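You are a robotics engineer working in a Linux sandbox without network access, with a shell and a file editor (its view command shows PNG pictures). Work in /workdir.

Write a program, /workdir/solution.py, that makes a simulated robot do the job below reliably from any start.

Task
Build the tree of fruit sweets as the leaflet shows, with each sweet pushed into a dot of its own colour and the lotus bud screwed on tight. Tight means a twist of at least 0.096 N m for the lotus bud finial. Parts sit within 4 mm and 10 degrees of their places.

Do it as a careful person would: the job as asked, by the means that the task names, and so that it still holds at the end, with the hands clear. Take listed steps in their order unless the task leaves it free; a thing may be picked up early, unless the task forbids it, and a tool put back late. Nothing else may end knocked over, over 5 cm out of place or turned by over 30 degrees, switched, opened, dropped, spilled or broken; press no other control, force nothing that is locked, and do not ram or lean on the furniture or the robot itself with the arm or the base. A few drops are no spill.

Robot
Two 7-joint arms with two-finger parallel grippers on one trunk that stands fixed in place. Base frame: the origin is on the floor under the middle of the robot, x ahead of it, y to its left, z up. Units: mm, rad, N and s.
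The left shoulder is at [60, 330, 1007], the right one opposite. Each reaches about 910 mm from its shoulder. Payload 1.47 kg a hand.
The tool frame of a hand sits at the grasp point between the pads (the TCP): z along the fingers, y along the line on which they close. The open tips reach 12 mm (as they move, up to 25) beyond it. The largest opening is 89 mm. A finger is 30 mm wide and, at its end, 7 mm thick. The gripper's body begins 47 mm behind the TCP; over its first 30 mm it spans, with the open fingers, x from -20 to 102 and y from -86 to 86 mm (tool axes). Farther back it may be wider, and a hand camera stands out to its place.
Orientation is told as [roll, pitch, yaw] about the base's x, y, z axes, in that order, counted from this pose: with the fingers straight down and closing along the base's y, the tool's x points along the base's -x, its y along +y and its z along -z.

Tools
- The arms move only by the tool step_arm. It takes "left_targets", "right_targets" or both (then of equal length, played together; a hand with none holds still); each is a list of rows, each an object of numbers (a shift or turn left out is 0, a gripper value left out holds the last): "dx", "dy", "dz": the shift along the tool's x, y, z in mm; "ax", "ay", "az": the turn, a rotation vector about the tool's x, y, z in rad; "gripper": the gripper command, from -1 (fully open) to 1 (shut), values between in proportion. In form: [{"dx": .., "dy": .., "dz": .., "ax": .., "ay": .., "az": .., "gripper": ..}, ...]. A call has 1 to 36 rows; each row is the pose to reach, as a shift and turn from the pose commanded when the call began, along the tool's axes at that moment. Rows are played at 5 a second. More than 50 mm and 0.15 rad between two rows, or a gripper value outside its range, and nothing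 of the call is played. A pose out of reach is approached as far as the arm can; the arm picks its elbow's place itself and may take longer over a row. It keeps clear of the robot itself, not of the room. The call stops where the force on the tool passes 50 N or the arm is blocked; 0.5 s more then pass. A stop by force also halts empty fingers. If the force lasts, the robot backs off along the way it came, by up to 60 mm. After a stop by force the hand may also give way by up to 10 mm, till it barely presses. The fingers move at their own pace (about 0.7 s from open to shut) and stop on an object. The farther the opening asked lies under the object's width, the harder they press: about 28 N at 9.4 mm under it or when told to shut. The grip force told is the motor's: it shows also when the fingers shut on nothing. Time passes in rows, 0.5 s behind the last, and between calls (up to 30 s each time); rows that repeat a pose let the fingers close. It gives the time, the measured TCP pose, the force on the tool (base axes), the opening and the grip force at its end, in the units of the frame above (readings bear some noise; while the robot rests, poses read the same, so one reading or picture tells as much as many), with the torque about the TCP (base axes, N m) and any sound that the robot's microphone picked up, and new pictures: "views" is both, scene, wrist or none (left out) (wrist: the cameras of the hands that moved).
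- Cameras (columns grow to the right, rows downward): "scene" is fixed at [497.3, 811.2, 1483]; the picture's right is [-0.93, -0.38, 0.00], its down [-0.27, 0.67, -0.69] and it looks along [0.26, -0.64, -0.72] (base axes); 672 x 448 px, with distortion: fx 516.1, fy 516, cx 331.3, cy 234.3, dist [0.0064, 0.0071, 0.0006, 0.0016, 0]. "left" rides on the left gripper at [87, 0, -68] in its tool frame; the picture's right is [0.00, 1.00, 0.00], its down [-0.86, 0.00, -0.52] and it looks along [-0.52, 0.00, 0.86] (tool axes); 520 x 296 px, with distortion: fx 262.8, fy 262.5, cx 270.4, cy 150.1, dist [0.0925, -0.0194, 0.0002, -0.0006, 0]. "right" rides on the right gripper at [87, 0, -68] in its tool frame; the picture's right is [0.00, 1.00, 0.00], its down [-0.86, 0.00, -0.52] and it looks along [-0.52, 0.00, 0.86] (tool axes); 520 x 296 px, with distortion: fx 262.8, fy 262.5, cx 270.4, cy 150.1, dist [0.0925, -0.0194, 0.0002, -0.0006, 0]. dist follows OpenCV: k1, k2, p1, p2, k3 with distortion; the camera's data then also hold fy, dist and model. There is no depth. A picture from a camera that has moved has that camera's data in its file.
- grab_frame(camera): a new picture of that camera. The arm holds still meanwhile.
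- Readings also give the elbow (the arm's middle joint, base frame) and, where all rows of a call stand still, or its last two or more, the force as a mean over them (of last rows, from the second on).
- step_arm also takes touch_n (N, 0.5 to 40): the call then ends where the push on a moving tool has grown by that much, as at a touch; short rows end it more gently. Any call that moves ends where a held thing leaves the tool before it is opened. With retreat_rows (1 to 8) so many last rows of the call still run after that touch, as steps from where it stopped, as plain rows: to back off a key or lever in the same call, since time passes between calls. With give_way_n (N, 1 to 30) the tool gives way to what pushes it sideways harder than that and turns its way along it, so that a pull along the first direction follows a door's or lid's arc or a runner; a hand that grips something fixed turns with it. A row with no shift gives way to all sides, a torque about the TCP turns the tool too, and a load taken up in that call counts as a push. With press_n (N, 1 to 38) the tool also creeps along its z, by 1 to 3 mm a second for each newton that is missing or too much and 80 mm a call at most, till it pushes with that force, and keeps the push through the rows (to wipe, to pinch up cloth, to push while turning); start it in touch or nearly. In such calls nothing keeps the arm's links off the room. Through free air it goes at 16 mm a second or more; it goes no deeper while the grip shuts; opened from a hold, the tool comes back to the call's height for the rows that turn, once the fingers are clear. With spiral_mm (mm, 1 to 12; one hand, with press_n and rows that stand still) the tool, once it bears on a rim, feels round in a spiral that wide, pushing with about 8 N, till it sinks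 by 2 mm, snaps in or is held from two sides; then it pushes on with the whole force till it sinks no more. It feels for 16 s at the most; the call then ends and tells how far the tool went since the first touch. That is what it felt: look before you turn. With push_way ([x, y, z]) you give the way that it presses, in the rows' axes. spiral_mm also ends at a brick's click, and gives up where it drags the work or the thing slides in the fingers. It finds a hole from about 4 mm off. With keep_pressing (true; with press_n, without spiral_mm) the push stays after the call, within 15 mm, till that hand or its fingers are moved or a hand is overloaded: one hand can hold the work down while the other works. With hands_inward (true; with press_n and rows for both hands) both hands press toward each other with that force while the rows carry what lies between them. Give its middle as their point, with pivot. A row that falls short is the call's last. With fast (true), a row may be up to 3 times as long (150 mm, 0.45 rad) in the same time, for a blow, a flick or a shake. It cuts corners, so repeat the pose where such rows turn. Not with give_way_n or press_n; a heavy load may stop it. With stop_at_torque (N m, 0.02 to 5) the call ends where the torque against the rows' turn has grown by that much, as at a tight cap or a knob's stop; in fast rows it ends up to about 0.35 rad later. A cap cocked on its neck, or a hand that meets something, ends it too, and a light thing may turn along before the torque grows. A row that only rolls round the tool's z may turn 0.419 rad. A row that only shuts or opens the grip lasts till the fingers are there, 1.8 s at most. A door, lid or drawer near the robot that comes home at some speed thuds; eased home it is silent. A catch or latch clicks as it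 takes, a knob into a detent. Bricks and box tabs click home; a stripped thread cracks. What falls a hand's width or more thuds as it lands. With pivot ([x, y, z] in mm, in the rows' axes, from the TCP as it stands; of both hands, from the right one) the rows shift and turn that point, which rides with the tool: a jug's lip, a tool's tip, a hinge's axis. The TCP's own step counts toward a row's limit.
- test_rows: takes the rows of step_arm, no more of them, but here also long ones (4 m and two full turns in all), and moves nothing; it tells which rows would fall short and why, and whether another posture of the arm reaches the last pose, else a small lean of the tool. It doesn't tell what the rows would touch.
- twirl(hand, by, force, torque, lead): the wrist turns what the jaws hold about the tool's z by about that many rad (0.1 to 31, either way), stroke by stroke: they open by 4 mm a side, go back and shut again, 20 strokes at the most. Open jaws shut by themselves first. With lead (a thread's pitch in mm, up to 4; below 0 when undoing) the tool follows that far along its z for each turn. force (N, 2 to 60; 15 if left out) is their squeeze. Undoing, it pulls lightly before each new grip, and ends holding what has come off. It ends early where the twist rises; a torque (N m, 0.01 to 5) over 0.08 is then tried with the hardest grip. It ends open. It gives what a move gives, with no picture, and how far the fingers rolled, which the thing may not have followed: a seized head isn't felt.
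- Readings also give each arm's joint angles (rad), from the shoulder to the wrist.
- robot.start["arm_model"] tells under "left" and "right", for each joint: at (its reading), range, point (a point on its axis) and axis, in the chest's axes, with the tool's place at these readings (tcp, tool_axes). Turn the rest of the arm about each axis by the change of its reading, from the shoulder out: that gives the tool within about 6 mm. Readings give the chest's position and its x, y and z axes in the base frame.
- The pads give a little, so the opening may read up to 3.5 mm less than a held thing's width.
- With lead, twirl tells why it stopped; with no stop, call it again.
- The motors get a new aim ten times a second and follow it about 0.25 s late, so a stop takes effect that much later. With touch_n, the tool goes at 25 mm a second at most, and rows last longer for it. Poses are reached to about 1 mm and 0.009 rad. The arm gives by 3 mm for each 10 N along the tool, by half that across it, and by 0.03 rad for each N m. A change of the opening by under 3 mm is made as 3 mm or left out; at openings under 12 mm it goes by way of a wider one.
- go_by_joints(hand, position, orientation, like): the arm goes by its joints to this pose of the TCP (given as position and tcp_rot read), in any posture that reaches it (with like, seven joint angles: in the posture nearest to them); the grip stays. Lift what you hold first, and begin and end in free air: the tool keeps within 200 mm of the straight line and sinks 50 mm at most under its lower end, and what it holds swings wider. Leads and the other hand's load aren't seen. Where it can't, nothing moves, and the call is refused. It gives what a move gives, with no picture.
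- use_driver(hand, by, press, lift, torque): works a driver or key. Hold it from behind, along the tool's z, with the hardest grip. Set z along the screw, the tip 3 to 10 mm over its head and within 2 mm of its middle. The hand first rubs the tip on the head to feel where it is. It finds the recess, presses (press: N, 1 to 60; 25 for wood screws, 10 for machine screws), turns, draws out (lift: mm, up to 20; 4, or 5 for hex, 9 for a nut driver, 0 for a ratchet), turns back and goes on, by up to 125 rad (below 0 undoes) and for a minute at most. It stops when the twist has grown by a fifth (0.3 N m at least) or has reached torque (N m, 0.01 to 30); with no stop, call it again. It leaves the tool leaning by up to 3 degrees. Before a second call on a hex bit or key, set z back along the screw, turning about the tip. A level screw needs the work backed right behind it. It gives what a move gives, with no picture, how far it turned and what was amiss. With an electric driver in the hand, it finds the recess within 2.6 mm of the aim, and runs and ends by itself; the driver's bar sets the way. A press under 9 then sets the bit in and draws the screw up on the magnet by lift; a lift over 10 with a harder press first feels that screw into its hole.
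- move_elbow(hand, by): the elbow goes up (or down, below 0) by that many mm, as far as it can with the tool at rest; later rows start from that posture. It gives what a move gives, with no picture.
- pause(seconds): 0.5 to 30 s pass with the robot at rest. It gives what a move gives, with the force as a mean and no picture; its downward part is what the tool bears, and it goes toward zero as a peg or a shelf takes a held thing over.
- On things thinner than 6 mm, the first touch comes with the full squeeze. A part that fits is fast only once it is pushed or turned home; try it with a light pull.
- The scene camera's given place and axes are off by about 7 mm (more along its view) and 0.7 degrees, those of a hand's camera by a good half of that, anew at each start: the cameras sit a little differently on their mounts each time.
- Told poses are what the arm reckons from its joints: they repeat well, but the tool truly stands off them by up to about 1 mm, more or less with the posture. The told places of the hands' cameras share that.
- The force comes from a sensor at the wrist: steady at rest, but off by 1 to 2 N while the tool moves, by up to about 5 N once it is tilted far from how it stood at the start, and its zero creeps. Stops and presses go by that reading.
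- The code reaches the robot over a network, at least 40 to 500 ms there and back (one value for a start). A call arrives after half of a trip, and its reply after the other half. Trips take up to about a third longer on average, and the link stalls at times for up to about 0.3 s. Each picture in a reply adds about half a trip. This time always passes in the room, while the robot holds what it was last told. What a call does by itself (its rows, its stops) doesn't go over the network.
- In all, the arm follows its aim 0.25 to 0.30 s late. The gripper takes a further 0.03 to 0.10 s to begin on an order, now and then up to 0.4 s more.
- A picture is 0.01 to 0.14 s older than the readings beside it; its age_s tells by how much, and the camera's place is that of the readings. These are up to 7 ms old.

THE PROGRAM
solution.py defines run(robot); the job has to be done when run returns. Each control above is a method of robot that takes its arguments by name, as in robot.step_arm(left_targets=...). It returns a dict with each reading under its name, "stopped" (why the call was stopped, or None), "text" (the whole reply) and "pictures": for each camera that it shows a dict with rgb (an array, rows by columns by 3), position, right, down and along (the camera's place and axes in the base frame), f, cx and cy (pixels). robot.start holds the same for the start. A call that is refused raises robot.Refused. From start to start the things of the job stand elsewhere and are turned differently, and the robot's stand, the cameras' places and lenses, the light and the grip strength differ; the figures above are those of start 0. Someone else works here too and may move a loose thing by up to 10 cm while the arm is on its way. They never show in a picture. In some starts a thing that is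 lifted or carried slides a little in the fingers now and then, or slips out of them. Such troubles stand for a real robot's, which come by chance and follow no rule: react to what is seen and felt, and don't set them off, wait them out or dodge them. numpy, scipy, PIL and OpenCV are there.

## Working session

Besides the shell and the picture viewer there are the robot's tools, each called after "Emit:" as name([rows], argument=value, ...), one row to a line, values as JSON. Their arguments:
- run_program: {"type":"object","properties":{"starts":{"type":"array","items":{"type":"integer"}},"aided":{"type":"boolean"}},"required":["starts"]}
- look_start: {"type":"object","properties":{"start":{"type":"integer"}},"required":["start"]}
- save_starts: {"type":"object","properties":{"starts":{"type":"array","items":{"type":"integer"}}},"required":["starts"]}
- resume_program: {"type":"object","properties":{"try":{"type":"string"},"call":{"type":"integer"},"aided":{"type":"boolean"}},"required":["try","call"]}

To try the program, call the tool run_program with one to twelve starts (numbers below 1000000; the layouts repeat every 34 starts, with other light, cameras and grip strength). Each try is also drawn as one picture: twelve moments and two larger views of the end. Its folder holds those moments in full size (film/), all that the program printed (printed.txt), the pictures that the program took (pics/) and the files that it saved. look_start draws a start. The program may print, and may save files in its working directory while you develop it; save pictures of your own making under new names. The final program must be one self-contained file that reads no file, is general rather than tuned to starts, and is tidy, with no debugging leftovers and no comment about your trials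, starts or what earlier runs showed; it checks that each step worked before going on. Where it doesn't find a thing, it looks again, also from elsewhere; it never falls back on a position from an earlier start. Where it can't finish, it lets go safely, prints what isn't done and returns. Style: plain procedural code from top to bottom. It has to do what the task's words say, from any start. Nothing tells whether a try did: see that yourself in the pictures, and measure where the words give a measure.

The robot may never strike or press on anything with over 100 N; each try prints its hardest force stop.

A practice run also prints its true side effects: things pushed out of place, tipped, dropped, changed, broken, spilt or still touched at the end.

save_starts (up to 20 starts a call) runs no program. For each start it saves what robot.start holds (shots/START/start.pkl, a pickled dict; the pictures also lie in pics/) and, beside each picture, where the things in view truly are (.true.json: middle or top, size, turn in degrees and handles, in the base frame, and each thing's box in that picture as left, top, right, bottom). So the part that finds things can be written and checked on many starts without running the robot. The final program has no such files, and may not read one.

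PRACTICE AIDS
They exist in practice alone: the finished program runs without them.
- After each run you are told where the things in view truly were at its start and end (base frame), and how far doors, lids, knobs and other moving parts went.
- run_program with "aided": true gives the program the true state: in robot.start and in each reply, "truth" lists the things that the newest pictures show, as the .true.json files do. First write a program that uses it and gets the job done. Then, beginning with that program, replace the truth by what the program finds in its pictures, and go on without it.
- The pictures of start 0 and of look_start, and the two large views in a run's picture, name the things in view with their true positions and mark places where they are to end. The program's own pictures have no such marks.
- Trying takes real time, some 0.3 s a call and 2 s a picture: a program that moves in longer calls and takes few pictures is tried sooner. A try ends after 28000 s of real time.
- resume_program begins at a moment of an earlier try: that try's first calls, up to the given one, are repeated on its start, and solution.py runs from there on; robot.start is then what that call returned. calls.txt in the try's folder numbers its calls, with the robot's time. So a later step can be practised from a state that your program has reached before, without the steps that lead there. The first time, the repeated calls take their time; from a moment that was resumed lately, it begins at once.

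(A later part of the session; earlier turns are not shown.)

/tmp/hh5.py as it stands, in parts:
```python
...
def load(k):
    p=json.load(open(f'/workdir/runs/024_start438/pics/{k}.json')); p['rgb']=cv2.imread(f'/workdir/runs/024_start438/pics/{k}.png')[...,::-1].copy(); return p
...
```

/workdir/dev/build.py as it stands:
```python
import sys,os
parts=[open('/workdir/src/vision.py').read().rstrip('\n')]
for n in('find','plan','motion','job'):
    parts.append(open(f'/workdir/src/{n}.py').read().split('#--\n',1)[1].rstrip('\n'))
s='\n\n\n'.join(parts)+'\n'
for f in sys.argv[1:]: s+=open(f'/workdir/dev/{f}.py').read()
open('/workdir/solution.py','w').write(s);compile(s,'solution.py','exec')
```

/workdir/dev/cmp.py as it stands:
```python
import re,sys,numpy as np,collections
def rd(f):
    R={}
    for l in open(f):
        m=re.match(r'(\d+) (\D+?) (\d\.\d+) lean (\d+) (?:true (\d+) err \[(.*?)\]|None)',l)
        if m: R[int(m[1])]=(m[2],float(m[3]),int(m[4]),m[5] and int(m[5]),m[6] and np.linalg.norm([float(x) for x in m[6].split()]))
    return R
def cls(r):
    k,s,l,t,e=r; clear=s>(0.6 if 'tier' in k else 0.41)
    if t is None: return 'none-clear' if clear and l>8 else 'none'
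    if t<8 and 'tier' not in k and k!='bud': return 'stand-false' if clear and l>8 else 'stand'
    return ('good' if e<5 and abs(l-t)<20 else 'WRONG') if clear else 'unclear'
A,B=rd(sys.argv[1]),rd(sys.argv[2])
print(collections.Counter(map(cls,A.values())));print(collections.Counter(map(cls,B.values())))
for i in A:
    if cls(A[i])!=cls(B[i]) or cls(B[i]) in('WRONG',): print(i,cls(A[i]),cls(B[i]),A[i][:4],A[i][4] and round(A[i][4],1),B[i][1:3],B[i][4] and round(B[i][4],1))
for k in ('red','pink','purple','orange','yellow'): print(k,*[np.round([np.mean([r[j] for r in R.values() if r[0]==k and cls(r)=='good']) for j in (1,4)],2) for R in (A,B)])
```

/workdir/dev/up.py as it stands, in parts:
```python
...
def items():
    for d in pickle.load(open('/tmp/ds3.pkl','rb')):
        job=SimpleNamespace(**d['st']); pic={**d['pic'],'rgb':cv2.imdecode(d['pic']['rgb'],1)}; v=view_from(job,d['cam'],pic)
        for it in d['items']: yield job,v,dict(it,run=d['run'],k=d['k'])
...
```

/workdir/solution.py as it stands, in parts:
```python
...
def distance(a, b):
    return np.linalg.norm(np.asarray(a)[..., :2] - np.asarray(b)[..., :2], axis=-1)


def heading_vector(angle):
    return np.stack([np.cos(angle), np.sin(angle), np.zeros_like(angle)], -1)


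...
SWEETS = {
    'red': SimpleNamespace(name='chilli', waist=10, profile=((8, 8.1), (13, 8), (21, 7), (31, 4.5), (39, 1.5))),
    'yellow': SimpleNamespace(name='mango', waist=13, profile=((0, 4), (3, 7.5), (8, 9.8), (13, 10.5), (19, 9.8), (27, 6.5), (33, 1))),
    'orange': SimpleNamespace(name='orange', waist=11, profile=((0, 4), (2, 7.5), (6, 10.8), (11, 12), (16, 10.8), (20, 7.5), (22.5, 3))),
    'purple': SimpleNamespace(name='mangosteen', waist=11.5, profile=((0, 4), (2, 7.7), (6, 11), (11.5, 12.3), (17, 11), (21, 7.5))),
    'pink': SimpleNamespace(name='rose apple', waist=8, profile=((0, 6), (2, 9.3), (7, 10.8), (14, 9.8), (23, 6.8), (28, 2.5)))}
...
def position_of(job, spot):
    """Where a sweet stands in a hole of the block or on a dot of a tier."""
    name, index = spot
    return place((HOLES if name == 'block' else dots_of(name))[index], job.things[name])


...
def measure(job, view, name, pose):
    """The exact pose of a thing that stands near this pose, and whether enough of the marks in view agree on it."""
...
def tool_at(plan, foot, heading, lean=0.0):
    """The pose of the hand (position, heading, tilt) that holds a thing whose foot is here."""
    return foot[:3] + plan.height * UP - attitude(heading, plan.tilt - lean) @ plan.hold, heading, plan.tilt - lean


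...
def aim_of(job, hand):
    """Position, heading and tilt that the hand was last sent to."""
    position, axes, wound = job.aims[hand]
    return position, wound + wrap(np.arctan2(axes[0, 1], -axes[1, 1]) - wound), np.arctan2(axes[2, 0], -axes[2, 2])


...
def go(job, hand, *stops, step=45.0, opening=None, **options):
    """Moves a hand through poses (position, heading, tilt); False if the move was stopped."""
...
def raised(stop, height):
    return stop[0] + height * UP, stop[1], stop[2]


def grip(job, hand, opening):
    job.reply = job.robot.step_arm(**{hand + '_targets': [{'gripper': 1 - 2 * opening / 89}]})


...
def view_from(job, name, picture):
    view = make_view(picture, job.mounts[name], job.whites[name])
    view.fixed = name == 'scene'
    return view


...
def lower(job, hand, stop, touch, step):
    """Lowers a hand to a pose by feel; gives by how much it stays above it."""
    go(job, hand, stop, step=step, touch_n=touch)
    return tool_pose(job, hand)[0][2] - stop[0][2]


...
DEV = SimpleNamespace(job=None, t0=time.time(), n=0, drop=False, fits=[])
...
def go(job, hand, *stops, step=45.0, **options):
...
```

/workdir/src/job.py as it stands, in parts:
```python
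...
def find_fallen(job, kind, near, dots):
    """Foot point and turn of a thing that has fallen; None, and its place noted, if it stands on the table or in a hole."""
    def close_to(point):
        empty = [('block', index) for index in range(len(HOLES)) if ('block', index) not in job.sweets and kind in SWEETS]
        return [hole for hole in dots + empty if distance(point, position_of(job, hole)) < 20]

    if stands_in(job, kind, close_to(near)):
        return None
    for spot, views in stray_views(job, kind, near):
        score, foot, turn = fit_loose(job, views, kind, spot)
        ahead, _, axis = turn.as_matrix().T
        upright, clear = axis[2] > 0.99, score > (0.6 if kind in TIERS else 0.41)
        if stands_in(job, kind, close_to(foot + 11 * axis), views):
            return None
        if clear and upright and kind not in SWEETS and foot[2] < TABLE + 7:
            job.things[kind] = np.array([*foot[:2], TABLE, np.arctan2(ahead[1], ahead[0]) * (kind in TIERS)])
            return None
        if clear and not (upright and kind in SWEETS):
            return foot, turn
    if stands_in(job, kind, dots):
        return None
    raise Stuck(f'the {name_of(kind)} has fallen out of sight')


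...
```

```bash
cd /workdir && cat >> dev/cmp.py <<'E'
for name,f in (('lying ok',lambda r:r[3] and r[3]>8 and r[4]<6 and 'tier' not in r[0]),('lying bad',lambda r:r[3] and r[3]>8 and r[4]>=6 and 'tier' not in r[0]),('stand as lying',lambda r:r[3] is not None and r[3]<8 and r[2]>8 and 'tier' not in r[0]),('none lying',lambda r:r[3] is None and r[2]>8 and 'tier' not in r[0]),('tier ok',lambda r:'tier' in r[0] and r[4] is not None and r[4]<7),('tier bad',lambda r:'tier' in r[0] and (r[4] is None or r[4]>=7))):
    print(name,sorted((r[1],i) for i,r in B.items() if f(r) and (r[1]<0.5 or 'tier' in name or name!='lying ok')))
E
python dev/cmp.py /tmp/ev_new.txt /tmp/ev_new2.txt | tail -6; grep -n "^1[56][0-9] medium" /tmp/ev_new2.txt
```

```text
lying ok [(0.36, 75), (0.42, 96), (0.45, 26), (0.46, 104), (0.47, 97), (0.48, 39), (0.48, 103), (0.49, 87)]
lying bad [(0.14, 101), (0.15, 13), (0.3, 11), (0.33, 8)]
stand as lying [(0.14, 1), (0.17, 270), (0.2, 250), (0.21, 204), (0.22, 275), (0.23, 193), (0.23, 240), (0.24, 20), (0.25, 262), (0.26, 256), (0.26, 261), (0.27, 191), (0.27, 249), (0.28, 220), (0.28, 274), (0.28, 280), (0.29, 118), (0.31, 119), (0.32, 292), (0.33, 290), (0.39, 291)]
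none lying [(0.05, 265), (0.08, 146), (0.13, 9), (0.13, 188), (0.13, 197), (0.13, 255), (0.14, 284), (0.15, 246), (0.16, 239), (0.17, 194), (0.18, 214), (0.2, 238), (0.23, 42), (0.23, 269), (0.24, 40), (0.25, 5), (0.25, 41), (0.27, 209), (0.28, 237), (0.29, 212), (0.29, 236), (0.3, 4), (0.3, 208), (0.3, 268), (0.34, 213), (0.37, 127), (0.4, 129), (0.43, 68), (0.43, 128), (0.44, 76), (0.44, 286), (0.45, 170), (0.45, 171), (0.46, 169), (0.47, 180), (0.49, 179), (0.49, 283), (0.51, 285), (0.62, 65), (0.63, 57), (0.63, 58), (0.63, 60), (0.63, 149), (0.64, 177), (0.65, 61), (0.65, 74), (0.65, 167), (0.65, 168), (0.66, 71), (0.67, 69), (0.71, 107), (0.71, 115), (0.72, 150), (0.74, 148)]
tier ok [(0.57, 183), (0.6, 241), (0.63, 223), (0.63, 233), (0.64, 184), (0.65, 43), (0.68, 202), (0.69, 155), (0.69, 156), (0.69, 160), (0.71, 161), (0.71, 186), (0.74, 105), (0.74, 159), (0.75, 22), (0.82, 134), (0.83, 176), (0.83, 234), (0.84, 99), (0.84, 203), (0.84, 244), (0.85, 145), (0.85, 175), (0.86, 166), (0.86, 206), (0.87, 153), (0.87, 154), (0.87, 174), (0.89, 92)]
tier bad [(0.42, 158), (0.45, 163), (0.46, 162), (0.56, 157), (0.57, 222), (0.58, 242), (0.62, 221), (0.63, 182), (0.68, 185), (0.68, 205), (0.7, 243)]
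204:153 medium tier 0.87 lean 1 true 0 err [ 0.1 -0.4 -0.6]  0.8s
205:154 medium tier 0.87 lean 1 true 0 err [-0.1 -0.4 -0.8]  0.9s
206:155 medium tier 0.69 lean 61 true 61 err [ 0.2 -0.7 -0.3]  0.7s
207:156 medium tier 0.69 lean 61 true 61 err [ 0.4 -0.7 -0.3]  0.8s
208:157 medium tier 0.56 lean 63 true 61 err [ 0.4 -0.6 -9.2]  1.0s
209:158 medium tier 0.42 lean 60 true 61 err [ -5.8  19.9 -31.8]  0.8s
210:159 medium tier 0.74 lean 61 true 61 err [ 0.5 -0.8 -1.2]  0.8s
211:160 medium tier 0.69 lean 61 true 61 err [ 0.8  0.  -1.2]  0.7s
212:161 medium tier 0.71 lean 61 true 61 err [ 0.2 -1.4 -0.2]  0.7s
213:162 medium tier 0.46 lean 53 true 61 err [ -8.4  -2.9 -23.7]  0.7s
214:163 medium tier 0.45 lean 64 true 61 err [ -8.6  -4.7 -26.7]  0.7s
215:166 medium tier 0.86 lean 0 true 0 err [-1.1  1.  -1.6]  0.6s
```

```bash
cd /workdir && sed -i "s/score > (0.6 if kind in TIERS else 0.41)/score > (0.6 if kind in TIERS else 0.38)/" src/job.py && cat > dev/pk4.py <<'E'
import pickle,sys,collections; sys.path[:0]=[sys.argv[1]]
from job import *
G=collections.defaultdict(list)
for d in pickle.load(open('/tmp/pk2.pkl','rb')):
    job=SimpleNamespace(**d['st']); v=view_from(job,d['cam'],d['pic'])
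    pose,clear=measure(job,v,'block',job.things['block']); job.things=dict(job.things,block=pose); p=position_of(job,d['hole'])
    tr=np.array(min(d['truth'],key=lambda t:distance(t['centre'],p))['centre'][:2],float)
    G[d['kind'],d['hole'][1]].append(((p[:2]-tr)@heading_vector(d['pick'])[:2],clear))
for k in sorted(G): a=np.array(G[k]); print(k,len(a),'clear',a[:,1].sum(),'mean %.2f sd %.2f max %.1f'%(a[:,0].mean(),a[:,0].std(),abs(a[:,0]).max()))
E
python dev/pk4.py src_old5 > /tmp/a.txt; python dev/pk4.py src > /tmp/b.txt; paste /tmp/a.txt /tmp/b.txt
cat > dev/d3.py <<'E'

DROPS = {'large tier': 0, 'medium tier': 0, 'small tier': 0, 'bud': 0, 'pedestal': 0, 'sweet': 0, 'share': 1.0}
_settle = settle
def settle(job, plan, seat, depth, touch):
    if plan.kind in SWEETS and not hasattr(plan, 'source') and plan.kind not in DEV.done and DEV.rng.random() < 0.4:
        DEV.done[plan.kind] = 1
        way = DEV.rng.choice([-1, 1]); off = DEV.rng.uniform(5, 8)
        stop = tool_at(plan, seat + way * off * heading_vector(plan.put), plan.put)
        go(job, plan.hand, raised(stop, depth + 20), step=15)
        lower(job, plan.hand, raised(stop, depth - 2), touch, 2)
        felt = DEV.rng.random() < 0.5 and plan.kind in ('orange', 'purple')
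        if felt:
            for _ in range(4):
                if lower(job, plan.hand, raised((stop[0] - way * 3 * heading_vector(plan.put), *stop[1:]), -2), 7, 1.2) < 4.5: break
                go(job, plan.hand, raised(aim_of(job, plan.hand), 2))
        print('INJECT', plan.kind, round(way * off, 1), felt)
        if felt: return True
        grip(job, plan.hand, plan.width + 10)
        job.holding = None
        return False
    return _settle(job, plan, seat, depth, touch)
E
python dev/build.py wrap inject d3; grep -n "hole_cover" solution.py
```

```text
('orange', 5) 25 clear 25.0 mean -0.19 sd 0.66 max 1.7	('orange', 5) 25 clear 25.0 mean -0.13 sd 0.64 max 1.7
('orange', 9) 25 clear 25.0 mean -0.32 sd 0.82 max 1.9	('orange', 9) 25 clear 25.0 mean -0.15 sd 0.80 max 1.6
('orange', 14) 25 clear 23.0 mean 0.17 sd 0.70 max 1.6	('orange', 14) 25 clear 23.0 mean 0.28 sd 0.67 max 1.3
('pink', 4) 3 clear 3.0 mean -0.11 sd 0.63 max 0.8	('pink', 4) 3 clear 3.0 mean -0.11 sd 0.63 max 0.8
('pink', 7) 3 clear 3.0 mean 0.45 sd 0.13 max 0.6	('pink', 7) 3 clear 3.0 mean 0.45 sd 0.13 max 0.6
('pink', 11) 6 clear 6.0 mean 0.15 sd 0.46 max 1.0	('pink', 11) 6 clear 6.0 mean 0.15 sd 0.46 max 1.0
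('purple', 0) 25 clear 25.0 mean -0.54 sd 1.09 max 3.1	('purple', 0) 25 clear 25.0 mean -0.07 sd 0.92 max 1.7
('purple', 2) 25 clear 25.0 mean -0.38 sd 0.64 max 1.5	('purple', 2) 25 clear 25.0 mean 0.07 sd 0.61 max 1.5
('purple', 13) 25 clear 24.0 mean -0.29 sd 0.50 max 1.2	('purple', 13) 25 clear 25.0 mean 0.05 sd 0.54 max 1.7
('red', 6) 25 clear 25.0 mean 0.41 sd 0.62 max 1.9	('red', 6) 25 clear 25.0 mean 0.21 sd 0.60 max 1.6
('red', 10) 25 clear 25.0 mean 0.27 sd 0.70 max 1.8	('red', 10) 25 clear 25.0 mean 0.17 sd 0.65 max 1.8
('red', 12) 25 clear 25.0 mean 0.17 sd 0.78 max 1.5	('red', 12) 25 clear 25.0 mean 0.11 sd 0.72 max 1.5
('yellow', 1) 25 clear 25.0 mean -0.49 sd 0.64 max 1.5	('yellow', 1) 25 clear 25.0 mean -0.33 sd 0.61 max 1.4
('yellow', 3) 25 clear 25.0 mean -0.33 sd 0.93 max 2.2	('yellow', 3) 25 clear 25.0 mean -0.14 sd 0.85 max 1.8
('yellow', 8) 25 clear 25.0 mean 0.11 sd 0.59 max 1.1	('yellow', 8) 25 clear 25.0 mean 0.22 sd 0.59 max 1.3
```

Emit:
run_program(starts=[453,454,455,456,457,458,459,460,461,462], aided=true)

```text
start 453: the program ran to its end; ended at 1654 s after 689 calls; force stops 0; side effects: chup sweet on the floor; chup sweet on the floor; chup sweet on the floor; picture: runs/027_start453/film.png
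truly, at the start (base frame, mm): gold pedestal middle [702.0, 170.0, 752.0], turned -110.0 degrees; large leaf tier middle [795.0, 401.0, 756.0], turned -82.0 degrees; mango sweet middle [607.0, -79.0, 751.0], turned -82.0 degrees; chilli sweet middle [656.0, -116.0, 754.0], turned -82.0 degrees; mango sweet middle [576.0, -172.0, 751.0], turned -82.0 degrees; chilli sweet middle [619.0, -166.0, 754.0], turned -82.0 degrees; mango sweet middle [563.0, -85.0, 751.0], turned -82.0 degrees; chilli sweet middle [669.0, -203.0, 754.0], turned -82.0 degrees; medium leaf tier middle [824.0, -100.0, 757.0], turned -91.0 degrees; orange sweet middle [601.0, -35.0, 746.0], turned -82.0 degrees; mangosteen sweet middle [650.0, -73.0, 747.0], turned -82.0 degrees; orange sweet middle [625.0, -210.0, 746.0], turned -82.0 degrees; mangosteen sweet middle [569.0, -129.0, 747.0], turned -82.0 degrees; orange sweet middle [644.0, -29.0, 746.0], turned -82.0 degrees; mangosteen sweet middle [582.0, -216.0, 747.0], turned -82.0 degrees; small leaf tier middle [593.0, 360.0, 756.0], turned -90.0 degrees
truly, at the end (base frame, mm): large leaf tier middle [595.0, 137.0, 808.0], turned -112.0 degrees; mango sweet middle [584.0, 218.0, 797.0], turned -61.0 degrees; chilli sweet middle [660.0, 187.0, 799.0], turned -72.0 degrees; mango sweet middle [531.0, 86.0, 797.0], turned -54.0 degrees; chilli sweet middle [607.0, 56.0, 799.0], turned -69.0 degrees; mango sweet middle [716.0, 297.0, 732.0], turned 73.0 degrees; chilli sweet middle [519.0, 166.0, 800.0], turned -155.0 degrees; medium leaf tier middle [595.0, 137.0, 868.0], turned -114.0 degrees; orange sweet middle [647.0, 141.0, 851.0], turned -78.0 degrees; mangosteen sweet middle [-50.0, -592.0, 13.0], turned -77.0 degrees; orange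 sweet middle [404.0, -1004.0, 12.0], turned 133.0 degrees; mangosteen sweet middle [617.0, 184.0, 852.0], turned -9.0 degrees; orange sweet middle [565.0, 179.0, 851.0], turned -75.0 degrees; mangosteen sweet middle [543.0, 132.0, 852.0], turned -59.0 degrees; small leaf tier middle [595.0, 136.0, 928.0], turned -114.0 degrees; rose apple sweet middle [568.0, 117.0, 914.0], turned -65.0 degrees
!  the fallen mango cannot be stood up
!  the mangosteen has fallen out of sight
!  the orange has fallen out of sight
!  the rose apple has fallen out of sight
Done: the tree is built and the bud is tight.
real 3735 calls 689

start 454: the program ran to its end; ended at 1375 s after 611 calls; force stops 0; side effects: none; picture: runs/027_start454/film.png
truly, at the start (base frame, mm): gold pedestal middle [767.0, 168.0, 752.0], turned -111.0 degrees; large leaf tier middle [784.0, 444.0, 756.0], turned -80.0 degrees; mango sweet middle [600.0, -100.0, 751.0], turned -86.0 degrees; chilli sweet middle [647.0, -140.0, 754.0], turned -86.0 degrees; mango sweet middle [562.0, -190.0, 751.0], turned -86.0 degrees; chilli sweet middle [606.0, -187.0, 754.0], turned -86.0 degrees; mango sweet middle [556.0, -103.0, 751.0], turned -86.0 degrees; chilli sweet middle [653.0, -228.0, 754.0], turned -86.0 degrees; medium leaf tier middle [799.0, -15.0, 757.0], turned -97.0 degrees; orange sweet middle [597.0, -56.0, 746.0], turned -86.0 degrees; mangosteen sweet middle [644.0, -97.0, 747.0], turned -86.0 degrees; orange sweet middle [609.0, -231.0, 746.0], turned -86.0 degrees; mangosteen sweet middle [559.0, -146.0, 747.0], turned -86.0 degrees; orange sweet middle [641.0, -53.0, 746.0], turned -86.0 degrees; mangosteen sweet middle [565.0, -234.0, 747.0], turned -86.0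 degrees; small leaf tier middle [579.0, 239.0, 756.0], turned -87.0 degrees
truly, at the end (base frame, mm): gold pedestal middle [587.0, 118.0, 752.0], turned -110.0 degrees; large leaf tier middle [587.0, 118.0, 808.0], turned -113.0 degrees; mango sweet middle [577.0, 199.0, 797.0], turned -107.0 degrees; chilli sweet middle [652.0, 168.0, 799.0], turned -75.0 degrees; chilli sweet middle [597.0, 37.0, 799.0], turned -69.0 degrees; mango sweet middle [522.0, 69.0, 797.0], turned 52.0 degrees; chilli sweet middle [209.0, -68.0, 54.0], turned 57.0 degrees; medium leaf tier middle [587.0, 118.0, 868.0], turned -116.0 degrees; mangosteen sweet middle [610.0, 166.0, 852.0], turned 5.0 degrees; orange sweet middle [564.0, 71.0, 851.0], turned -64.0 degrees; mangosteen sweet middle [617.0, 75.0, 852.0], turned -69.0 degrees; small leaf tier middle [587.0, 118.0, 928.0], turned -116.0 degrees; rose apple sweet middle [559.0, 100.0, 914.0], turned -65.0 degrees; rose apple sweet middle [618.0, 103.0, 914.0], turned -77.0 degrees; rose apple sweet middle [585.0, 152.0, 914.0], turned -130.0 degrees; lotus bud finial middle [587.0, 118.0, 976.0], turned -95.0 degrees
!  the chilli has fallen out of sight
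!  the orange has fallen out of sight
Done: the tree is built and the bud is tight.
real 3554 calls 611

start 455: the program ran to its end; ended at 1270 s after 497 calls; force stops 0; side effects: chup sweet on the floor; picture: runs/027_start455/film.png
truly, at the start (base frame, mm): gold pedestal middle [698.0, 142.0, 752.0], turned -81.0 degrees; large leaf tier middle [804.0, 391.0, 756.0], turned -88.0 degrees; mango sweet middle [624.0, -101.0, 751.0], turned -97.0 degrees; chilli sweet middle [663.0, -150.0, 754.0], turned -97.0 degrees; mango sweet middle [570.0, -183.0, 751.0], turned -97.0 degrees; chilli sweet middle [613.0, -188.0, 754.0], turned -97.0 degrees; mango sweet middle [581.0, -96.0, 751.0], turned -97.0 degrees; chilli sweet middle [652.0, -238.0, 754.0], turned -97.0 degrees; medium leaf tier middle [815.0, -97.0, 757.0], turned -76.0 degrees; orange sweet middle [630.0, -57.0, 746.0], turned -97.0 degrees; mangosteen sweet middle [668.0, -107.0, 747.0], turned -97.0 degrees; orange sweet middle [608.0, -232.0, 746.0], turned -97.0 degrees; mangosteen sweet middle [575.0, -139.0, 747.0], turned -97.0 degrees; orange sweet middle [673.0, -63.0, 746.0], turned -97.0 degrees; mangosteen sweet middle [564.0, -227.0, 747.0], turned -97.0 degrees; small leaf tier middle [612.0, 355.0, 756.0], turned -91.0 degrees
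truly, at the end (base frame, mm): gold pedestal middle [597.0, 123.0, 752.0], turned -79.0 degrees; large leaf tier middle [597.0, 123.0, 808.0], turned -82.0 degrees; mango sweet middle [567.0, 47.0, 797.0], turned -62.0 degrees; mango sweet middle [547.0, 188.0, 797.0], turned -106.0 degrees; chilli sweet middle [628.0, 199.0, 799.0], turned -115.0 degrees; mango sweet middle [679.0, 135.0, 796.0], turned -62.0 degrees; chilli sweet middle [648.0, 58.0, 799.0], turned -77.0 degrees; medium leaf tier middle [597.0, 123.0, 868.0], turned -85.0 degrees; orange sweet middle [640.0, 153.0, 851.0], turned -59.0 degrees; mangosteen sweet middle [593.0, 176.0, 852.0], turned -110.0 degrees; orange sweet middle [602.0, 71.0, 851.0], turned -43.0 degrees; mangosteen sweet middle [645.0, 101.0, 852.0], turned -73.0 degrees; orange sweet middle [324.0, 268.0, 12.0], turned -87.0 degrees; small leaf tier middle [598.0, 124.0, 928.0], turned -84.0 degrees; rose apple sweet middle [583.0, 93.0, 914.0], turned -49.0 degrees; rose apple sweet middle [937.0, 136.0, 733.0], turned -150.0 degrees
!  the orange has fallen out of sight
!  no hand can get at the fallen rose apple
Done: the tree is built and the bud is tight.
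real 3249 calls 497

start 456: the program ran to its end; ended at 1416 s after 631 calls; force stops 0; side effects: none; picture: runs/027_start456/film.png
truly, at the start (base frame, mm): gold pedestal middle [709.0, 133.0, 752.0], turned -109.0 degrees; large leaf tier middle [812.0, 383.0, 756.0], turned -89.0 degrees; mango sweet middle [625.0, -48.0, 751.0], turned -102.0 degrees; chilli sweet middle [659.0, -100.0, 754.0], turned -102.0 degrees; mango sweet middle [564.0, -125.0, 751.0], turned -102.0 degrees; chilli sweet middle [607.0, -134.0, 754.0], turned -102.0 degrees; mango sweet middle [582.0, -39.0, 751.0], turned -102.0 degrees; chilli sweet middle [642.0, -186.0, 754.0], turned -102.0 degrees; medium leaf tier middle [824.0, -47.0, 757.0], turned -96.0 degrees; orange sweet middle [634.0, -5.0, 746.0], turned -102.0 degrees; mangosteen sweet middle [668.0, -57.0, 747.0], turned -102.0 degrees; orange sweet middle [598.0, -177.0, 746.0], turned -102.0 degrees; mangosteen sweet middle [573.0, -82.0, 747.0], turned -102.0 degrees; orange sweet middle [677.0, -14.0, 746.0], turned -102.0 degrees; mangosteen sweet middle [555.0, -168.0, 747.0], turned -102.0 degrees; small leaf tier middle [589.0, 351.0, 756.0], turned -77.0 degrees
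truly, at the end (base frame, mm): large leaf tier middle [589.0, 174.0, 808.0], turned -111.0 degrees; mango sweet middle [666.0, 145.0, 796.0], turned -103.0 degrees; chilli sweet middle [602.0, 93.0, 799.0], turned -69.0 degrees; mango sweet middle [716.0, 320.0, 732.0], turned -44.0 degrees; chilli sweet middle [600.0, 244.0, 796.0], turned -60.0 degrees; mango sweet middle [526.0, 123.0, 797.0], turned -95.0 degrees; chilli sweet middle [513.0, 203.0, 800.0], turned -57.0 degrees; medium leaf tier middle [589.0, 174.0, 868.0], turned -114.0 degrees; orange sweet middle [568.0, 126.0, 851.0], turned 144.0 degrees; mangosteen sweet middle [537.0, 169.0, 852.0], turned -92.0 degrees; orange sweet middle [558.0, 216.0, 851.0], turned -90.0 degrees; mangosteen sweet middle [610.0, 222.0, 852.0], turned -26.0 degrees; orange sweet middle [642.0, 180.0, 851.0], turned -47.0 degrees; mangosteen sweet middle [621.0, 131.0, 852.0], turned -80.0 degrees; small leaf tier middle [590.0, 174.0, 928.0], turned -114.0 degrees; rose apple sweet middle [562.0, 155.0, 914.0], turned -79.0 degrees
!  the chilli has fallen out of sight
!  the fallen mango cannot be stood up
Done: the tree is built and the bud is tight.
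real 3351 calls 631

start 457: the program ran to its end; ended at 1308 s after 532 calls; force stops 0; side effects: chup sweet on the floor; picture: runs/027_start457/film.png
truly, at the start (base frame, mm): gold pedestal middle [742.0, 156.0, 752.0], turned -96.0 degrees; large leaf tier middle [800.0, 433.0, 756.0], turned -87.0 degrees; mango sweet middle [607.0, -70.0, 751.0], turned -90.0 degrees; chilli sweet middle [651.0, -114.0, 754.0], turned -90.0 degrees; mango sweet middle [562.0, -158.0, 751.0], turned -90.0 degrees; chilli sweet middle [606.0, -158.0, 754.0], turned -90.0 degrees; mango sweet middle [563.0, -70.0, 751.0], turned -90.0 degrees; chilli sweet middle [650.0, -202.0, 754.0], turned -90.0 degrees; medium leaf tier middle [830.0, -57.0, 757.0], turned -100.0 degrees; orange sweet middle [607.0, -26.0, 746.0], turned -90.0 degrees; mangosteen sweet middle [651.0, -70.0, 747.0], turned -90.0 degrees; orange sweet middle [606.0, -202.0, 746.0], turned -90.0 degrees; mangosteen sweet middle [563.0, -114.0, 747.0], turned -90.0 degrees; orange sweet middle [651.0, -26.0, 746.0], turned -90.0 degrees; mangosteen sweet middle [562.0, -202.0, 747.0], turned -90.0 degrees; small leaf tier middle [599.0, 338.0, 756.0], turned -79.0 degrees
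truly, at the end (base frame, mm): gold pedestal middle [590.0, 146.0, 752.0], turned -94.0 degrees; large leaf tier middle [590.0, 146.0, 808.0], turned -97.0 degrees; mango sweet middle [558.0, 222.0, 797.0], turned -104.0 degrees; mango sweet middle [318.0, -234.0, 12.0], turned -36.0 degrees; chilli sweet middle [640.0, 212.0, 799.0], turned -72.0 degrees; mango sweet middle [672.0, 136.0, 796.0], turned -65.0 degrees; chilli sweet middle [623.0, 71.0, 799.0], turned -71.0 degrees; medium leaf tier middle [590.0, 146.0, 868.0], turned -100.0 degrees; orange sweet middle [640.0, 164.0, 851.0], turned -69.0 degrees; mangosteen sweet middle [630.0, 112.0, 852.0], turned -67.0 degrees; orange sweet middle [581.0, 95.0, 851.0], turned -54.0 degrees; mangosteen sweet middle [599.0, 198.0, 852.0], turned -4.0 degrees; small leaf tier middle [591.0, 146.0, 928.0], turned -101.0 degrees; rose apple sweet middle [569.0, 121.0, 914.0], turned -60.0 degrees; rose apple sweet middle [624.0, 140.0, 914.0], turned -70.0 degrees; rose apple sweet middle [579.0, 178.0, 914.0], turned -116.0 degrees
!  the chilli has fallen out of sight
!  the mango has fallen out of sight
Done: the tree is built and the bud is tight.
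real 3295 calls 532

start 458: the program ran to its end; ended at 1358 s after 582 calls; force stops 0; side effects: none; picture: runs/027_start458/film.png
truly, at the start (base frame, mm): gold pedestal middle [758.0, 167.0, 752.0], turned -64.0 degrees; large leaf tier middle [797.0, 398.0, 756.0], turned -85.0 degrees; mango sweet middle [619.0, -27.0, 751.0], turned -88.0 degrees; chilli sweet middle [665.0, -70.0, 754.0], turned -88.0 degrees; mango sweet middle [579.0, -117.0, 751.0], turned -88.0 degrees; chilli sweet middle [623.0, -115.0, 754.0], turned -88.0 degrees; mango sweet middle [575.0, -29.0, 751.0], turned -88.0 degrees; chilli sweet middle [668.0, -158.0, 754.0], turned -88.0 degrees; medium leaf tier middle [830.0, -35.0, 757.0], turned -86.0 degrees; orange sweet middle [617.0, 16.0, 746.0], turned -88.0 degrees; mangosteen sweet middle [663.0, -26.0, 747.0], turned -88.0 degrees; orange sweet middle [624.0, -159.0, 746.0], turned -88.0 degrees; mangosteen sweet middle [577.0, -73.0, 747.0], turned -88.0 degrees; orange sweet middle [661.0, 18.0, 746.0], turned -88.0 degrees; mangosteen sweet middle [580.0, -161.0, 747.0], turned -88.0 degrees; small leaf tier middle [595.0, 300.0, 756.0], turned -89.0 degrees
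truly, at the end (base frame, mm): gold pedestal middle [602.0, 189.0, 752.0], turned -62.0 degrees; large leaf tier middle [602.0, 189.0, 808.0], turned -65.0 degrees; mango sweet middle [596.0, 107.0, 797.0], turned -116.0 degrees; chilli sweet middle [609.0, 270.0, 799.0], turned -48.0 degrees; chilli sweet middle [529.0, 154.0, 800.0], turned 98.0 degrees; mango sweet middle [677.0, 224.0, 796.0], turned -57.0 degrees; chilli sweet middle [670.0, 142.0, 799.0], turned -70.0 degrees; medium leaf tier middle [602.0, 189.0, 868.0], turned -68.0 degrees; orange sweet middle [635.0, 231.0, 851.0], turned -39.0 degrees; orange sweet middle [550.0, 196.0, 851.0], turned -71.0 degrees; mangosteen sweet middle [655.0, 182.0, 852.0], turned -67.0 degrees; orange sweet middle [623.0, 140.0, 851.0], turned -103.0 degrees; mangosteen sweet middle [570.0, 147.0, 852.0], turned -78.0 degrees; small leaf tier middle [602.0, 189.0, 928.0], turned -68.0 degrees; rose apple sweet middle [598.0, 155.0, 914.0], turned 34.0 degrees; rose apple sweet middle [575.0, 209.0, 914.0], turned 42.0 degrees
Done: the tree is built and the bud is tight.
real 3581 calls 582

start 459: the program ran to its end; ended at 1461 s after 592 calls; force stops 0; side effects: none; picture: runs/027_start459/film.png
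truly, at the start (base frame, mm): gold pedestal middle [727.0, 105.0, 752.0], turned -84.0 degrees; large leaf tier middle [789.0, 331.0, 757.0], turned -98.0 degrees; mango sweet middle [633.0, -64.0, 751.0], turned -86.0 degrees; chilli sweet middle [680.0, -105.0, 754.0], turned -86.0 degrees; mango sweet middle [595.0, -155.0, 751.0], turned -86.0 degrees; chilli sweet middle [639.0, -152.0, 754.0], turned -86.0 degrees; mango sweet middle [589.0, -67.0, 751.0], turned -86.0 degrees; chilli sweet middle [686.0, -193.0, 754.0], turned -86.0 degrees; medium leaf tier middle [838.0, -67.0, 757.0], turned -82.0 degrees; orange sweet middle [630.0, -20.0, 746.0], turned -86.0 degrees; mangosteen sweet middle [677.0, -61.0, 747.0], turned -86.0 degrees; orange sweet middle [642.0, -196.0, 746.0], turned -86.0 degrees; mangosteen sweet middle [592.0, -111.0, 747.0], turned -86.0 degrees; orange sweet middle [674.0, -17.0, 746.0], turned -86.0 degrees; mangosteen sweet middle [598.0, -199.0, 747.0], turned -86.0 degrees; small leaf tier middle [599.0, 302.0, 756.0], turned -82.0 degrees
truly, at the end (base frame, mm): gold pedestal middle [655.0, 144.0, 752.0], turned -82.0 degrees; large leaf tier middle [655.0, 144.0, 808.0], turned -85.0 degrees; mango sweet middle [621.0, 69.0, 797.0], turned -61.0 degrees; chilli sweet middle [573.0, 136.0, 800.0], turned -41.0 degrees; mango sweet middle [608.0, 211.0, 796.0], turned -157.0 degrees; chilli sweet middle [690.0, 218.0, 799.0], turned -86.0 degrees; mango sweet middle [737.0, 151.0, 796.0], turned -25.0 degrees; chilli sweet middle [702.0, 76.0, 799.0], turned -71.0 degrees; medium leaf tier middle [655.0, 144.0, 868.0], turned -88.0 degrees; orange sweet middle [656.0, 91.0, 851.0], turned -127.0 degrees; mangosteen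 sweet middle [702.0, 119.0, 852.0], turned -76.0 degrees; orange sweet middle [609.0, 169.0, 851.0], turned -66.0 degrees; orange sweet middle [699.0, 172.0, 851.0], turned -24.0 degrees; small leaf tier middle [655.0, 144.0, 928.0], turned -89.0 degrees; rose apple sweet middle [638.0, 115.0, 914.0], turned -47.0 degrees; rose apple sweet middle [689.0, 144.0, 914.0], turned -57.0 degrees
Done: the tree is built and the bud is tight.
real 3649 calls 592

start 460: the program ran to its end; ended at 874 s after 382 calls; force stops 0; side effects: chup sweet on the floor; chup sweet on the floor; picture: runs/027_start460/film.png
truly, at the start (base frame, mm): gold pedestal middle [721.0, 158.0, 752.0], turned -57.0 degrees; large leaf tier middle [786.0, 426.0, 757.0], turned -96.0 degrees; mango sweet middle [625.0, -51.0, 751.0], turned -95.0 degrees; chilli sweet middle [666.0, -98.0, 754.0], turned -95.0 degrees; mango sweet middle [574.0, -135.0, 751.0], turned -95.0 degrees; chilli sweet middle [618.0, -139.0, 754.0], turned -95.0 degrees; mango sweet middle [582.0, -47.0, 751.0], turned -95.0 degrees; chilli sweet middle [659.0, -186.0, 754.0], turned -95.0 degrees; medium leaf tier middle [802.0, -37.0, 757.0], turned -96.0 degrees; orange sweet middle [629.0, -7.0, 746.0], turned -95.0 degrees; mangosteen sweet middle [669.0, -55.0, 747.0], turned -95.0 degrees; orange sweet middle [615.0, -183.0, 746.0], turned -95.0 degrees; mangosteen sweet middle [578.0, -91.0, 747.0], turned -95.0 degrees; orange sweet middle [673.0, -11.0, 746.0], turned -95.0 degrees; mangosteen sweet middle [571.0, -179.0, 747.0], turned -95.0 degrees; small leaf tier middle [597.0, 326.0, 756.0], turned -92.0 degrees
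truly, at the end (base frame, mm): gold pedestal middle [650.0, 172.0, 752.0], turned -57.0 degrees; large leaf tier middle [651.0, 172.0, 808.0], turned -177.0 degrees; mango sweet middle [655.0, 90.0, 796.0], turned -109.0 degrees; chilli sweet middle [724.0, 135.0, 799.0], turned -93.0 degrees; mango sweet middle [720.0, 216.0, 797.0], turned -46.0 degrees; chilli sweet middle [646.0, 253.0, 800.0], turned -72.0 degrees; mango sweet middle [441.0, 87.0, 11.0], turned 151.0 degrees; chilli sweet middle [583.0, 127.0, 799.0], turned -67.0 degrees; medium leaf tier middle [652.0, 172.0, 868.0], turned -57.0 degrees; orange sweet middle [675.0, 219.0, 851.0], turned -35.0 degrees; mangosteen sweet middle [623.0, 216.0, 853.0], turned -80.0 degrees; orange sweet middle [599.0, 168.0, 852.0], turned -65.0 degrees; mangosteen sweet middle [704.0, 174.0, 852.0], turned -66.0 degrees; orange sweet middle [680.0, 127.0, 851.0], turned -94.0 degrees; small leaf tier middle [597.0, 326.0, 756.0], turned -92.0 degrees; rose apple sweet middle [662.0, -142.0, 749.0], turned -95.0 degrees
!  the mango has fallen out of sight
Not done: the small tier does not go onto its peg. Missing from the tree: small tier, the tightened bud and 3 
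real 2075 calls 382

start 461: the program ran to its end; ended at 1331 s after 534 calls; force stops 0; side effects: chup sweet on the floor; picture: runs/027_start461/film.png
truly, at the start (base frame, mm): gold pedestal middle [749.0, 153.0, 752.0], turned -97.0 degrees; large leaf tier middle [802.0, 387.0, 756.0], turned -81.0 degrees; mango sweet middle [624.0, -116.0, 751.0], turned -88.0 degrees; chilli sweet middle [670.0, -159.0, 754.0], turned -88.0 degrees; mango sweet middle [583.0, -205.0, 751.0], turned -88.0 degrees; chilli sweet middle [627.0, -204.0, 754.0], turned -88.0 degrees; mango sweet middle [580.0, -117.0, 751.0], turned -88.0 degrees; chilli sweet middle [672.0, -247.0, 754.0], turned -88.0 degrees; medium leaf tier middle [783.0, -63.0, 757.0], turned -88.0 degrees; orange sweet middle [623.0, -72.0, 746.0], turned -88.0 degrees; mangosteen sweet middle [668.0, -115.0, 747.0], turned -88.0 degrees; orange sweet middle [628.0, -248.0, 746.0], turned -88.0 degrees; mangosteen sweet middle [582.0, -161.0, 747.0], turned -88.0 degrees; orange sweet middle [667.0, -71.0, 746.0], turned -88.0 degrees; mangosteen sweet middle [584.0, -249.0, 747.0], turned -88.0 degrees; small leaf tier middle [597.0, 364.0, 756.0], turned -70.0 degrees
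truly, at the end (base frame, mm): gold pedestal middle [606.0, 102.0, 752.0], turned -96.0 degrees; large leaf tier middle [606.0, 102.0, 808.0], turned -99.0 degrees; mango sweet middle [576.0, 179.0, 797.0], turned -49.0 degrees; chilli sweet middle [525.0, 115.0, 800.0], turned -62.0 degrees; mango sweet middle [308.0, -472.0, 12.0], turned -137.0 degrees; chilli sweet middle [658.0, 167.0, 799.0], turned -64.0 degrees; mango sweet middle [687.0, 90.0, 796.0], turned -38.0 degrees; chilli sweet middle [636.0, 26.0, 799.0], turned -67.0 degrees; medium leaf tier middle [606.0, 102.0, 868.0], turned -101.0 degrees; orange sweet middle [656.0, 119.0, 851.0], turned -66.0 degrees; mangosteen sweet middle [645.0, 67.0, 852.0], turned -81.0 degrees; orange sweet middle [596.0, 51.0, 851.0], turned 24.0 degrees; mangosteen sweet middle [617.0, 154.0, 852.0], turned -153.0 degrees; orange sweet middle [567.0, 138.0, 851.0], turned -82.0 degrees; mangosteen sweet middle [556.0, 86.0, 852.0], turned -60.0 degrees; small leaf tier middle [606.0, 102.0, 928.0], turned -102.0 degrees
!  the mango has fallen out of sight
Done: the tree is built and the bud is tight.
real 3391 calls 534

start 462: the program ran to its end; ended at 1217 s after 559 calls; force stops 0; side effects: chup sweet on the floor; chup sweet on the floor; picture: runs/027_start462/film.png
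truly, at the start (base frame, mm): gold pedestal middle [752.0, 160.0, 752.0], turned -84.0 degrees; large leaf tier middle [772.0, 374.0, 756.0], turned -87.0 degrees; mango sweet middle [607.0, -39.0, 751.0], turned -88.0 degrees; chilli sweet middle [652.0, -82.0, 754.0], turned -88.0 degrees; mango sweet middle [565.0, -129.0, 751.0], turned -88.0 degrees; chilli sweet middle [609.0, -127.0, 754.0], turned -88.0 degrees; mango sweet middle [563.0, -41.0, 751.0], turned -88.0 degrees; chilli sweet middle [655.0, -170.0, 754.0], turned -88.0 degrees; medium leaf tier middle [792.0, -90.0, 757.0], turned -120.0 degrees; orange sweet middle [605.0, 5.0, 746.0], turned -88.0 degrees; mangosteen sweet middle [651.0, -38.0, 747.0], turned -88.0 degrees; orange sweet middle [611.0, -171.0, 746.0], turned -88.0 degrees; mangosteen sweet middle [564.0, -85.0, 747.0], turned -88.0 degrees; orange sweet middle [649.0, 6.0, 746.0], turned -88.0 degrees; mangosteen sweet middle [567.0, -173.0, 747.0], turned -88.0 degrees; small leaf tier middle [596.0, 347.0, 756.0], turned -86.0 degrees
truly, at the end (base frame, mm): gold pedestal middle [601.0, 177.0, 752.0], turned -78.0 degrees; large leaf tier middle [601.0, 177.0, 808.0], turned -81.0 degrees; mango sweet middle [572.0, 100.0, 797.0], turned -55.0 degrees; chilli sweet middle [630.0, 253.0, 799.0], turned -90.0 degrees; mango sweet middle [682.0, 190.0, 796.0], turned -59.0 degrees; chilli sweet middle [653.0, 112.0, 799.0], turned -70.0 degrees; medium leaf tier middle [601.0, 177.0, 868.0], turned -84.0 degrees; orange sweet middle [644.0, 207.0, 851.0], turned -49.0 degrees; mangosteen sweet middle [650.0, 156.0, 852.0], turned -62.0 degrees; orange sweet middle [607.0, 124.0, 851.0], turned -108.0 degrees; mangosteen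 sweet middle [78.0, 898.0, 13.0], turned 83.0 degrees; orange sweet middle [313.0, 464.0, 12.0], turned 109.0 degrees; small leaf tier middle [601.0, 176.0, 928.0], turned -84.0 degrees; rose apple sweet middle [587.0, 146.0, 914.0], turned -40.0 degrees; rose apple sweet middle [635.0, 180.0, 914.0], turned -60.0 degrees; rose apple sweet middle [581.0, 204.0, 914.0], turned -68.0 degrees
!  the mangosteen has fallen out of sight
!  the orange has fallen out of sight
Done: the tree is built and the bud is tight.
real 3145 calls 559
```

```bash
cd /workdir && for s in 453 454 455 456 457 458 459 460 461 462; do echo "== $s"; grep -n "INJECT\|= recovered\|= fit\|= plan \|^! \|= planted False" runs/027_start$s/dev.txt | grep -v "planted False" | sed -E 's/ cpu [0-9.]+//; s/ hold \[[^]]*\]//; s/ near \[[^]]*\]//' | awk '/= fit/{split($0,a," "); if(a[5]+0<0.38){n++; next}} {if(n)print "     ("n" unclear)"; n=0; print}' | cut -c1-130; done > /tmp/o.txt; awk '/== 45[36]|== 460/{p=1;print;next} /^==/{p=0} p' /tmp/o.txt
```

```text
== 453
125:INJECT yellow -6.7 False
149:  = fit yellow 0.70 foot [658.9 142.2 801.6] way -162 lean 106
157:  = plan cost 6.7 left pick 18 tilt -0 put -138 tilt -0 bite 8.5 open 33 to None [728.  288.  717.5]
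180:  = fit yellow 0.66 foot [721.3 281.7 734.6] way 41 lean 106
188:  = plan cost 6.2 left pick 41 tilt -0 put -3 tilt -0 bite 8.5 open 33 to None [720.  296.  717.5]
210:  = fit yellow 0.68 foot [707.2 296.7 734.6] way -3 lean 106
218:  = plan cost 6.0 left pick -3 tilt -0 put -3 tilt -0 bite 8.5 open 33 to None [720.  296.  717.5]
240:  = fit yellow 0.67 foot [707.6 296.5 734.6] way -3 lean 106
248:  = plan cost 6.0 left pick -3 tilt -0 put -3 tilt -0 bite 8.5 open 33 to None [720.  296.  717.5]
270:  = fit yellow 0.67 foot [708.4 296.8 734.6] way -4 lean 106
278:  = plan cost 6.0 left pick -4 tilt -0 put -3 tilt -0 bite 8.5 open 33 to None [720.  296.  717.5]
300:  = fit yellow 0.67 foot [707.4 296.  734.6] way -2 lean 106
308:  = plan cost 6.0 left pick -2 tilt -0 put -3 tilt -0 bite 8.5 open 33 to None [720.  296.  717.5]
330:  = fit yellow 0.68 foot [708.1 296.4 734.6] way -3 lean 106
338:  = plan cost 6.0 left pick -3 tilt -0 put -3 tilt -0 bite 8.5 open 33 to None [720.  296.  717.5]
349:!  the fallen mango cannot be stood up
389:INJECT red 6.3 False
     (2 unclear)
444:  = fit red 0.41 foot [647.6  82.1 795.1] way 13 lean 91
452:  = plan cost 1.1 left pick 13 tilt -0 put -20 tilt 91 bite 6.1 open 27.2 to ('large tier', 3) [517.6 160.3 787. ]
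475:  = recovered red
611:INJECT purple -7.0 False
667:!  the mangosteen has fallen out of sight
716:INJECT orange -7.6 True
     (1 unclear)
776:!  the orange has fallen out of sight
863:INJECT pink -5.6 False
916:!  the rose apple has fallen out of sight
== 456
108:INJECT red -6.8 False
     (2 unclear)
188:!  the chilli has fallen out of sight
205:INJECT yellow -7.1 False
230:  = fit yellow 0.42 foot [690.5 224.5 734.6] way 118 lean 106
238:  = plan cost 14.0 left pick 32 tilt -0 put -42 tilt -0 bite 8.5 open 64 to None [744.  312.  717.5]
260:  = fit yellow 0.60 foot [736.8 308.2 734.6] way 47 lean 106
268:  = plan cost 6.2 left pick 47 tilt -0 put -1 tilt -0 bite 8.5 open 33 to None [720.  320.  717.5]
290:  = fit yellow 0.61 foot [706.3 320.4 734.6] way -3 lean 106
298:  = plan cost 6.0 left pick -3 tilt -0 put -1 tilt -0 bite 8.5 open 33 to None [720.  320.  717.5]
320:  = fit yellow 0.64 foot [707.2 320.2 734.6] way -2 lean 106
328:  = plan cost 6.0 left pick -2 tilt -0 put -1 tilt -0 bite 8.5 open 33 to None [720.  320.  717.5]
350:  = fit yellow 0.62 foot [707.9 320.5 734.6] way -3 lean 106
358:  = plan cost 6.0 left pick -3 tilt -0 put -1 tilt -0 bite 8.5 open 33 to None [720.  320.  717.5]
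380:  = fit yellow 0.63 foot [707.5 319.9 734.6] way -0 lean 106
388:  = plan cost 6.0 left pick -0 tilt -0 put -1 tilt -0 bite 8.5 open 33 to None [720.  320.  717.5]
410:  = fit yellow 0.62 foot [707.7 320.8 734.6] way -3 lean 106
418:  = plan cost 6.0 left pick -3 tilt -0 put -1 tilt -0 bite 8.5 open 33 to None [720.  320.  717.5]
429:!  the fallen mango cannot be stood up
580:INJECT orange 6.3 False
607:  = fit orange 0.60 foot [804.5  50.2 726.3] way 29 lean 62
615:  = plan cost 6.4 right pick 29 tilt 57 put 3 tilt 57 bite 7.6 open 36 to None [ 720. -296.  721.]
643:  = fit orange 0.59 foot [ 710.7 -297.1  726.3] way 4 lean 62
653:  = plan cost 0.0 right pick 4 tilt 0 put 42 tilt 62 bite 10.0 open 35 to ('medium tier', 4) [572.8 125.2 847. ]
683:  = recovered orange
== 460
162:INJECT yellow -5.4 False
     (4 unclear)
256:!  the mango has fallen out of sight
384:INJECT purple 7.8 False
442:  = recovered purple
```

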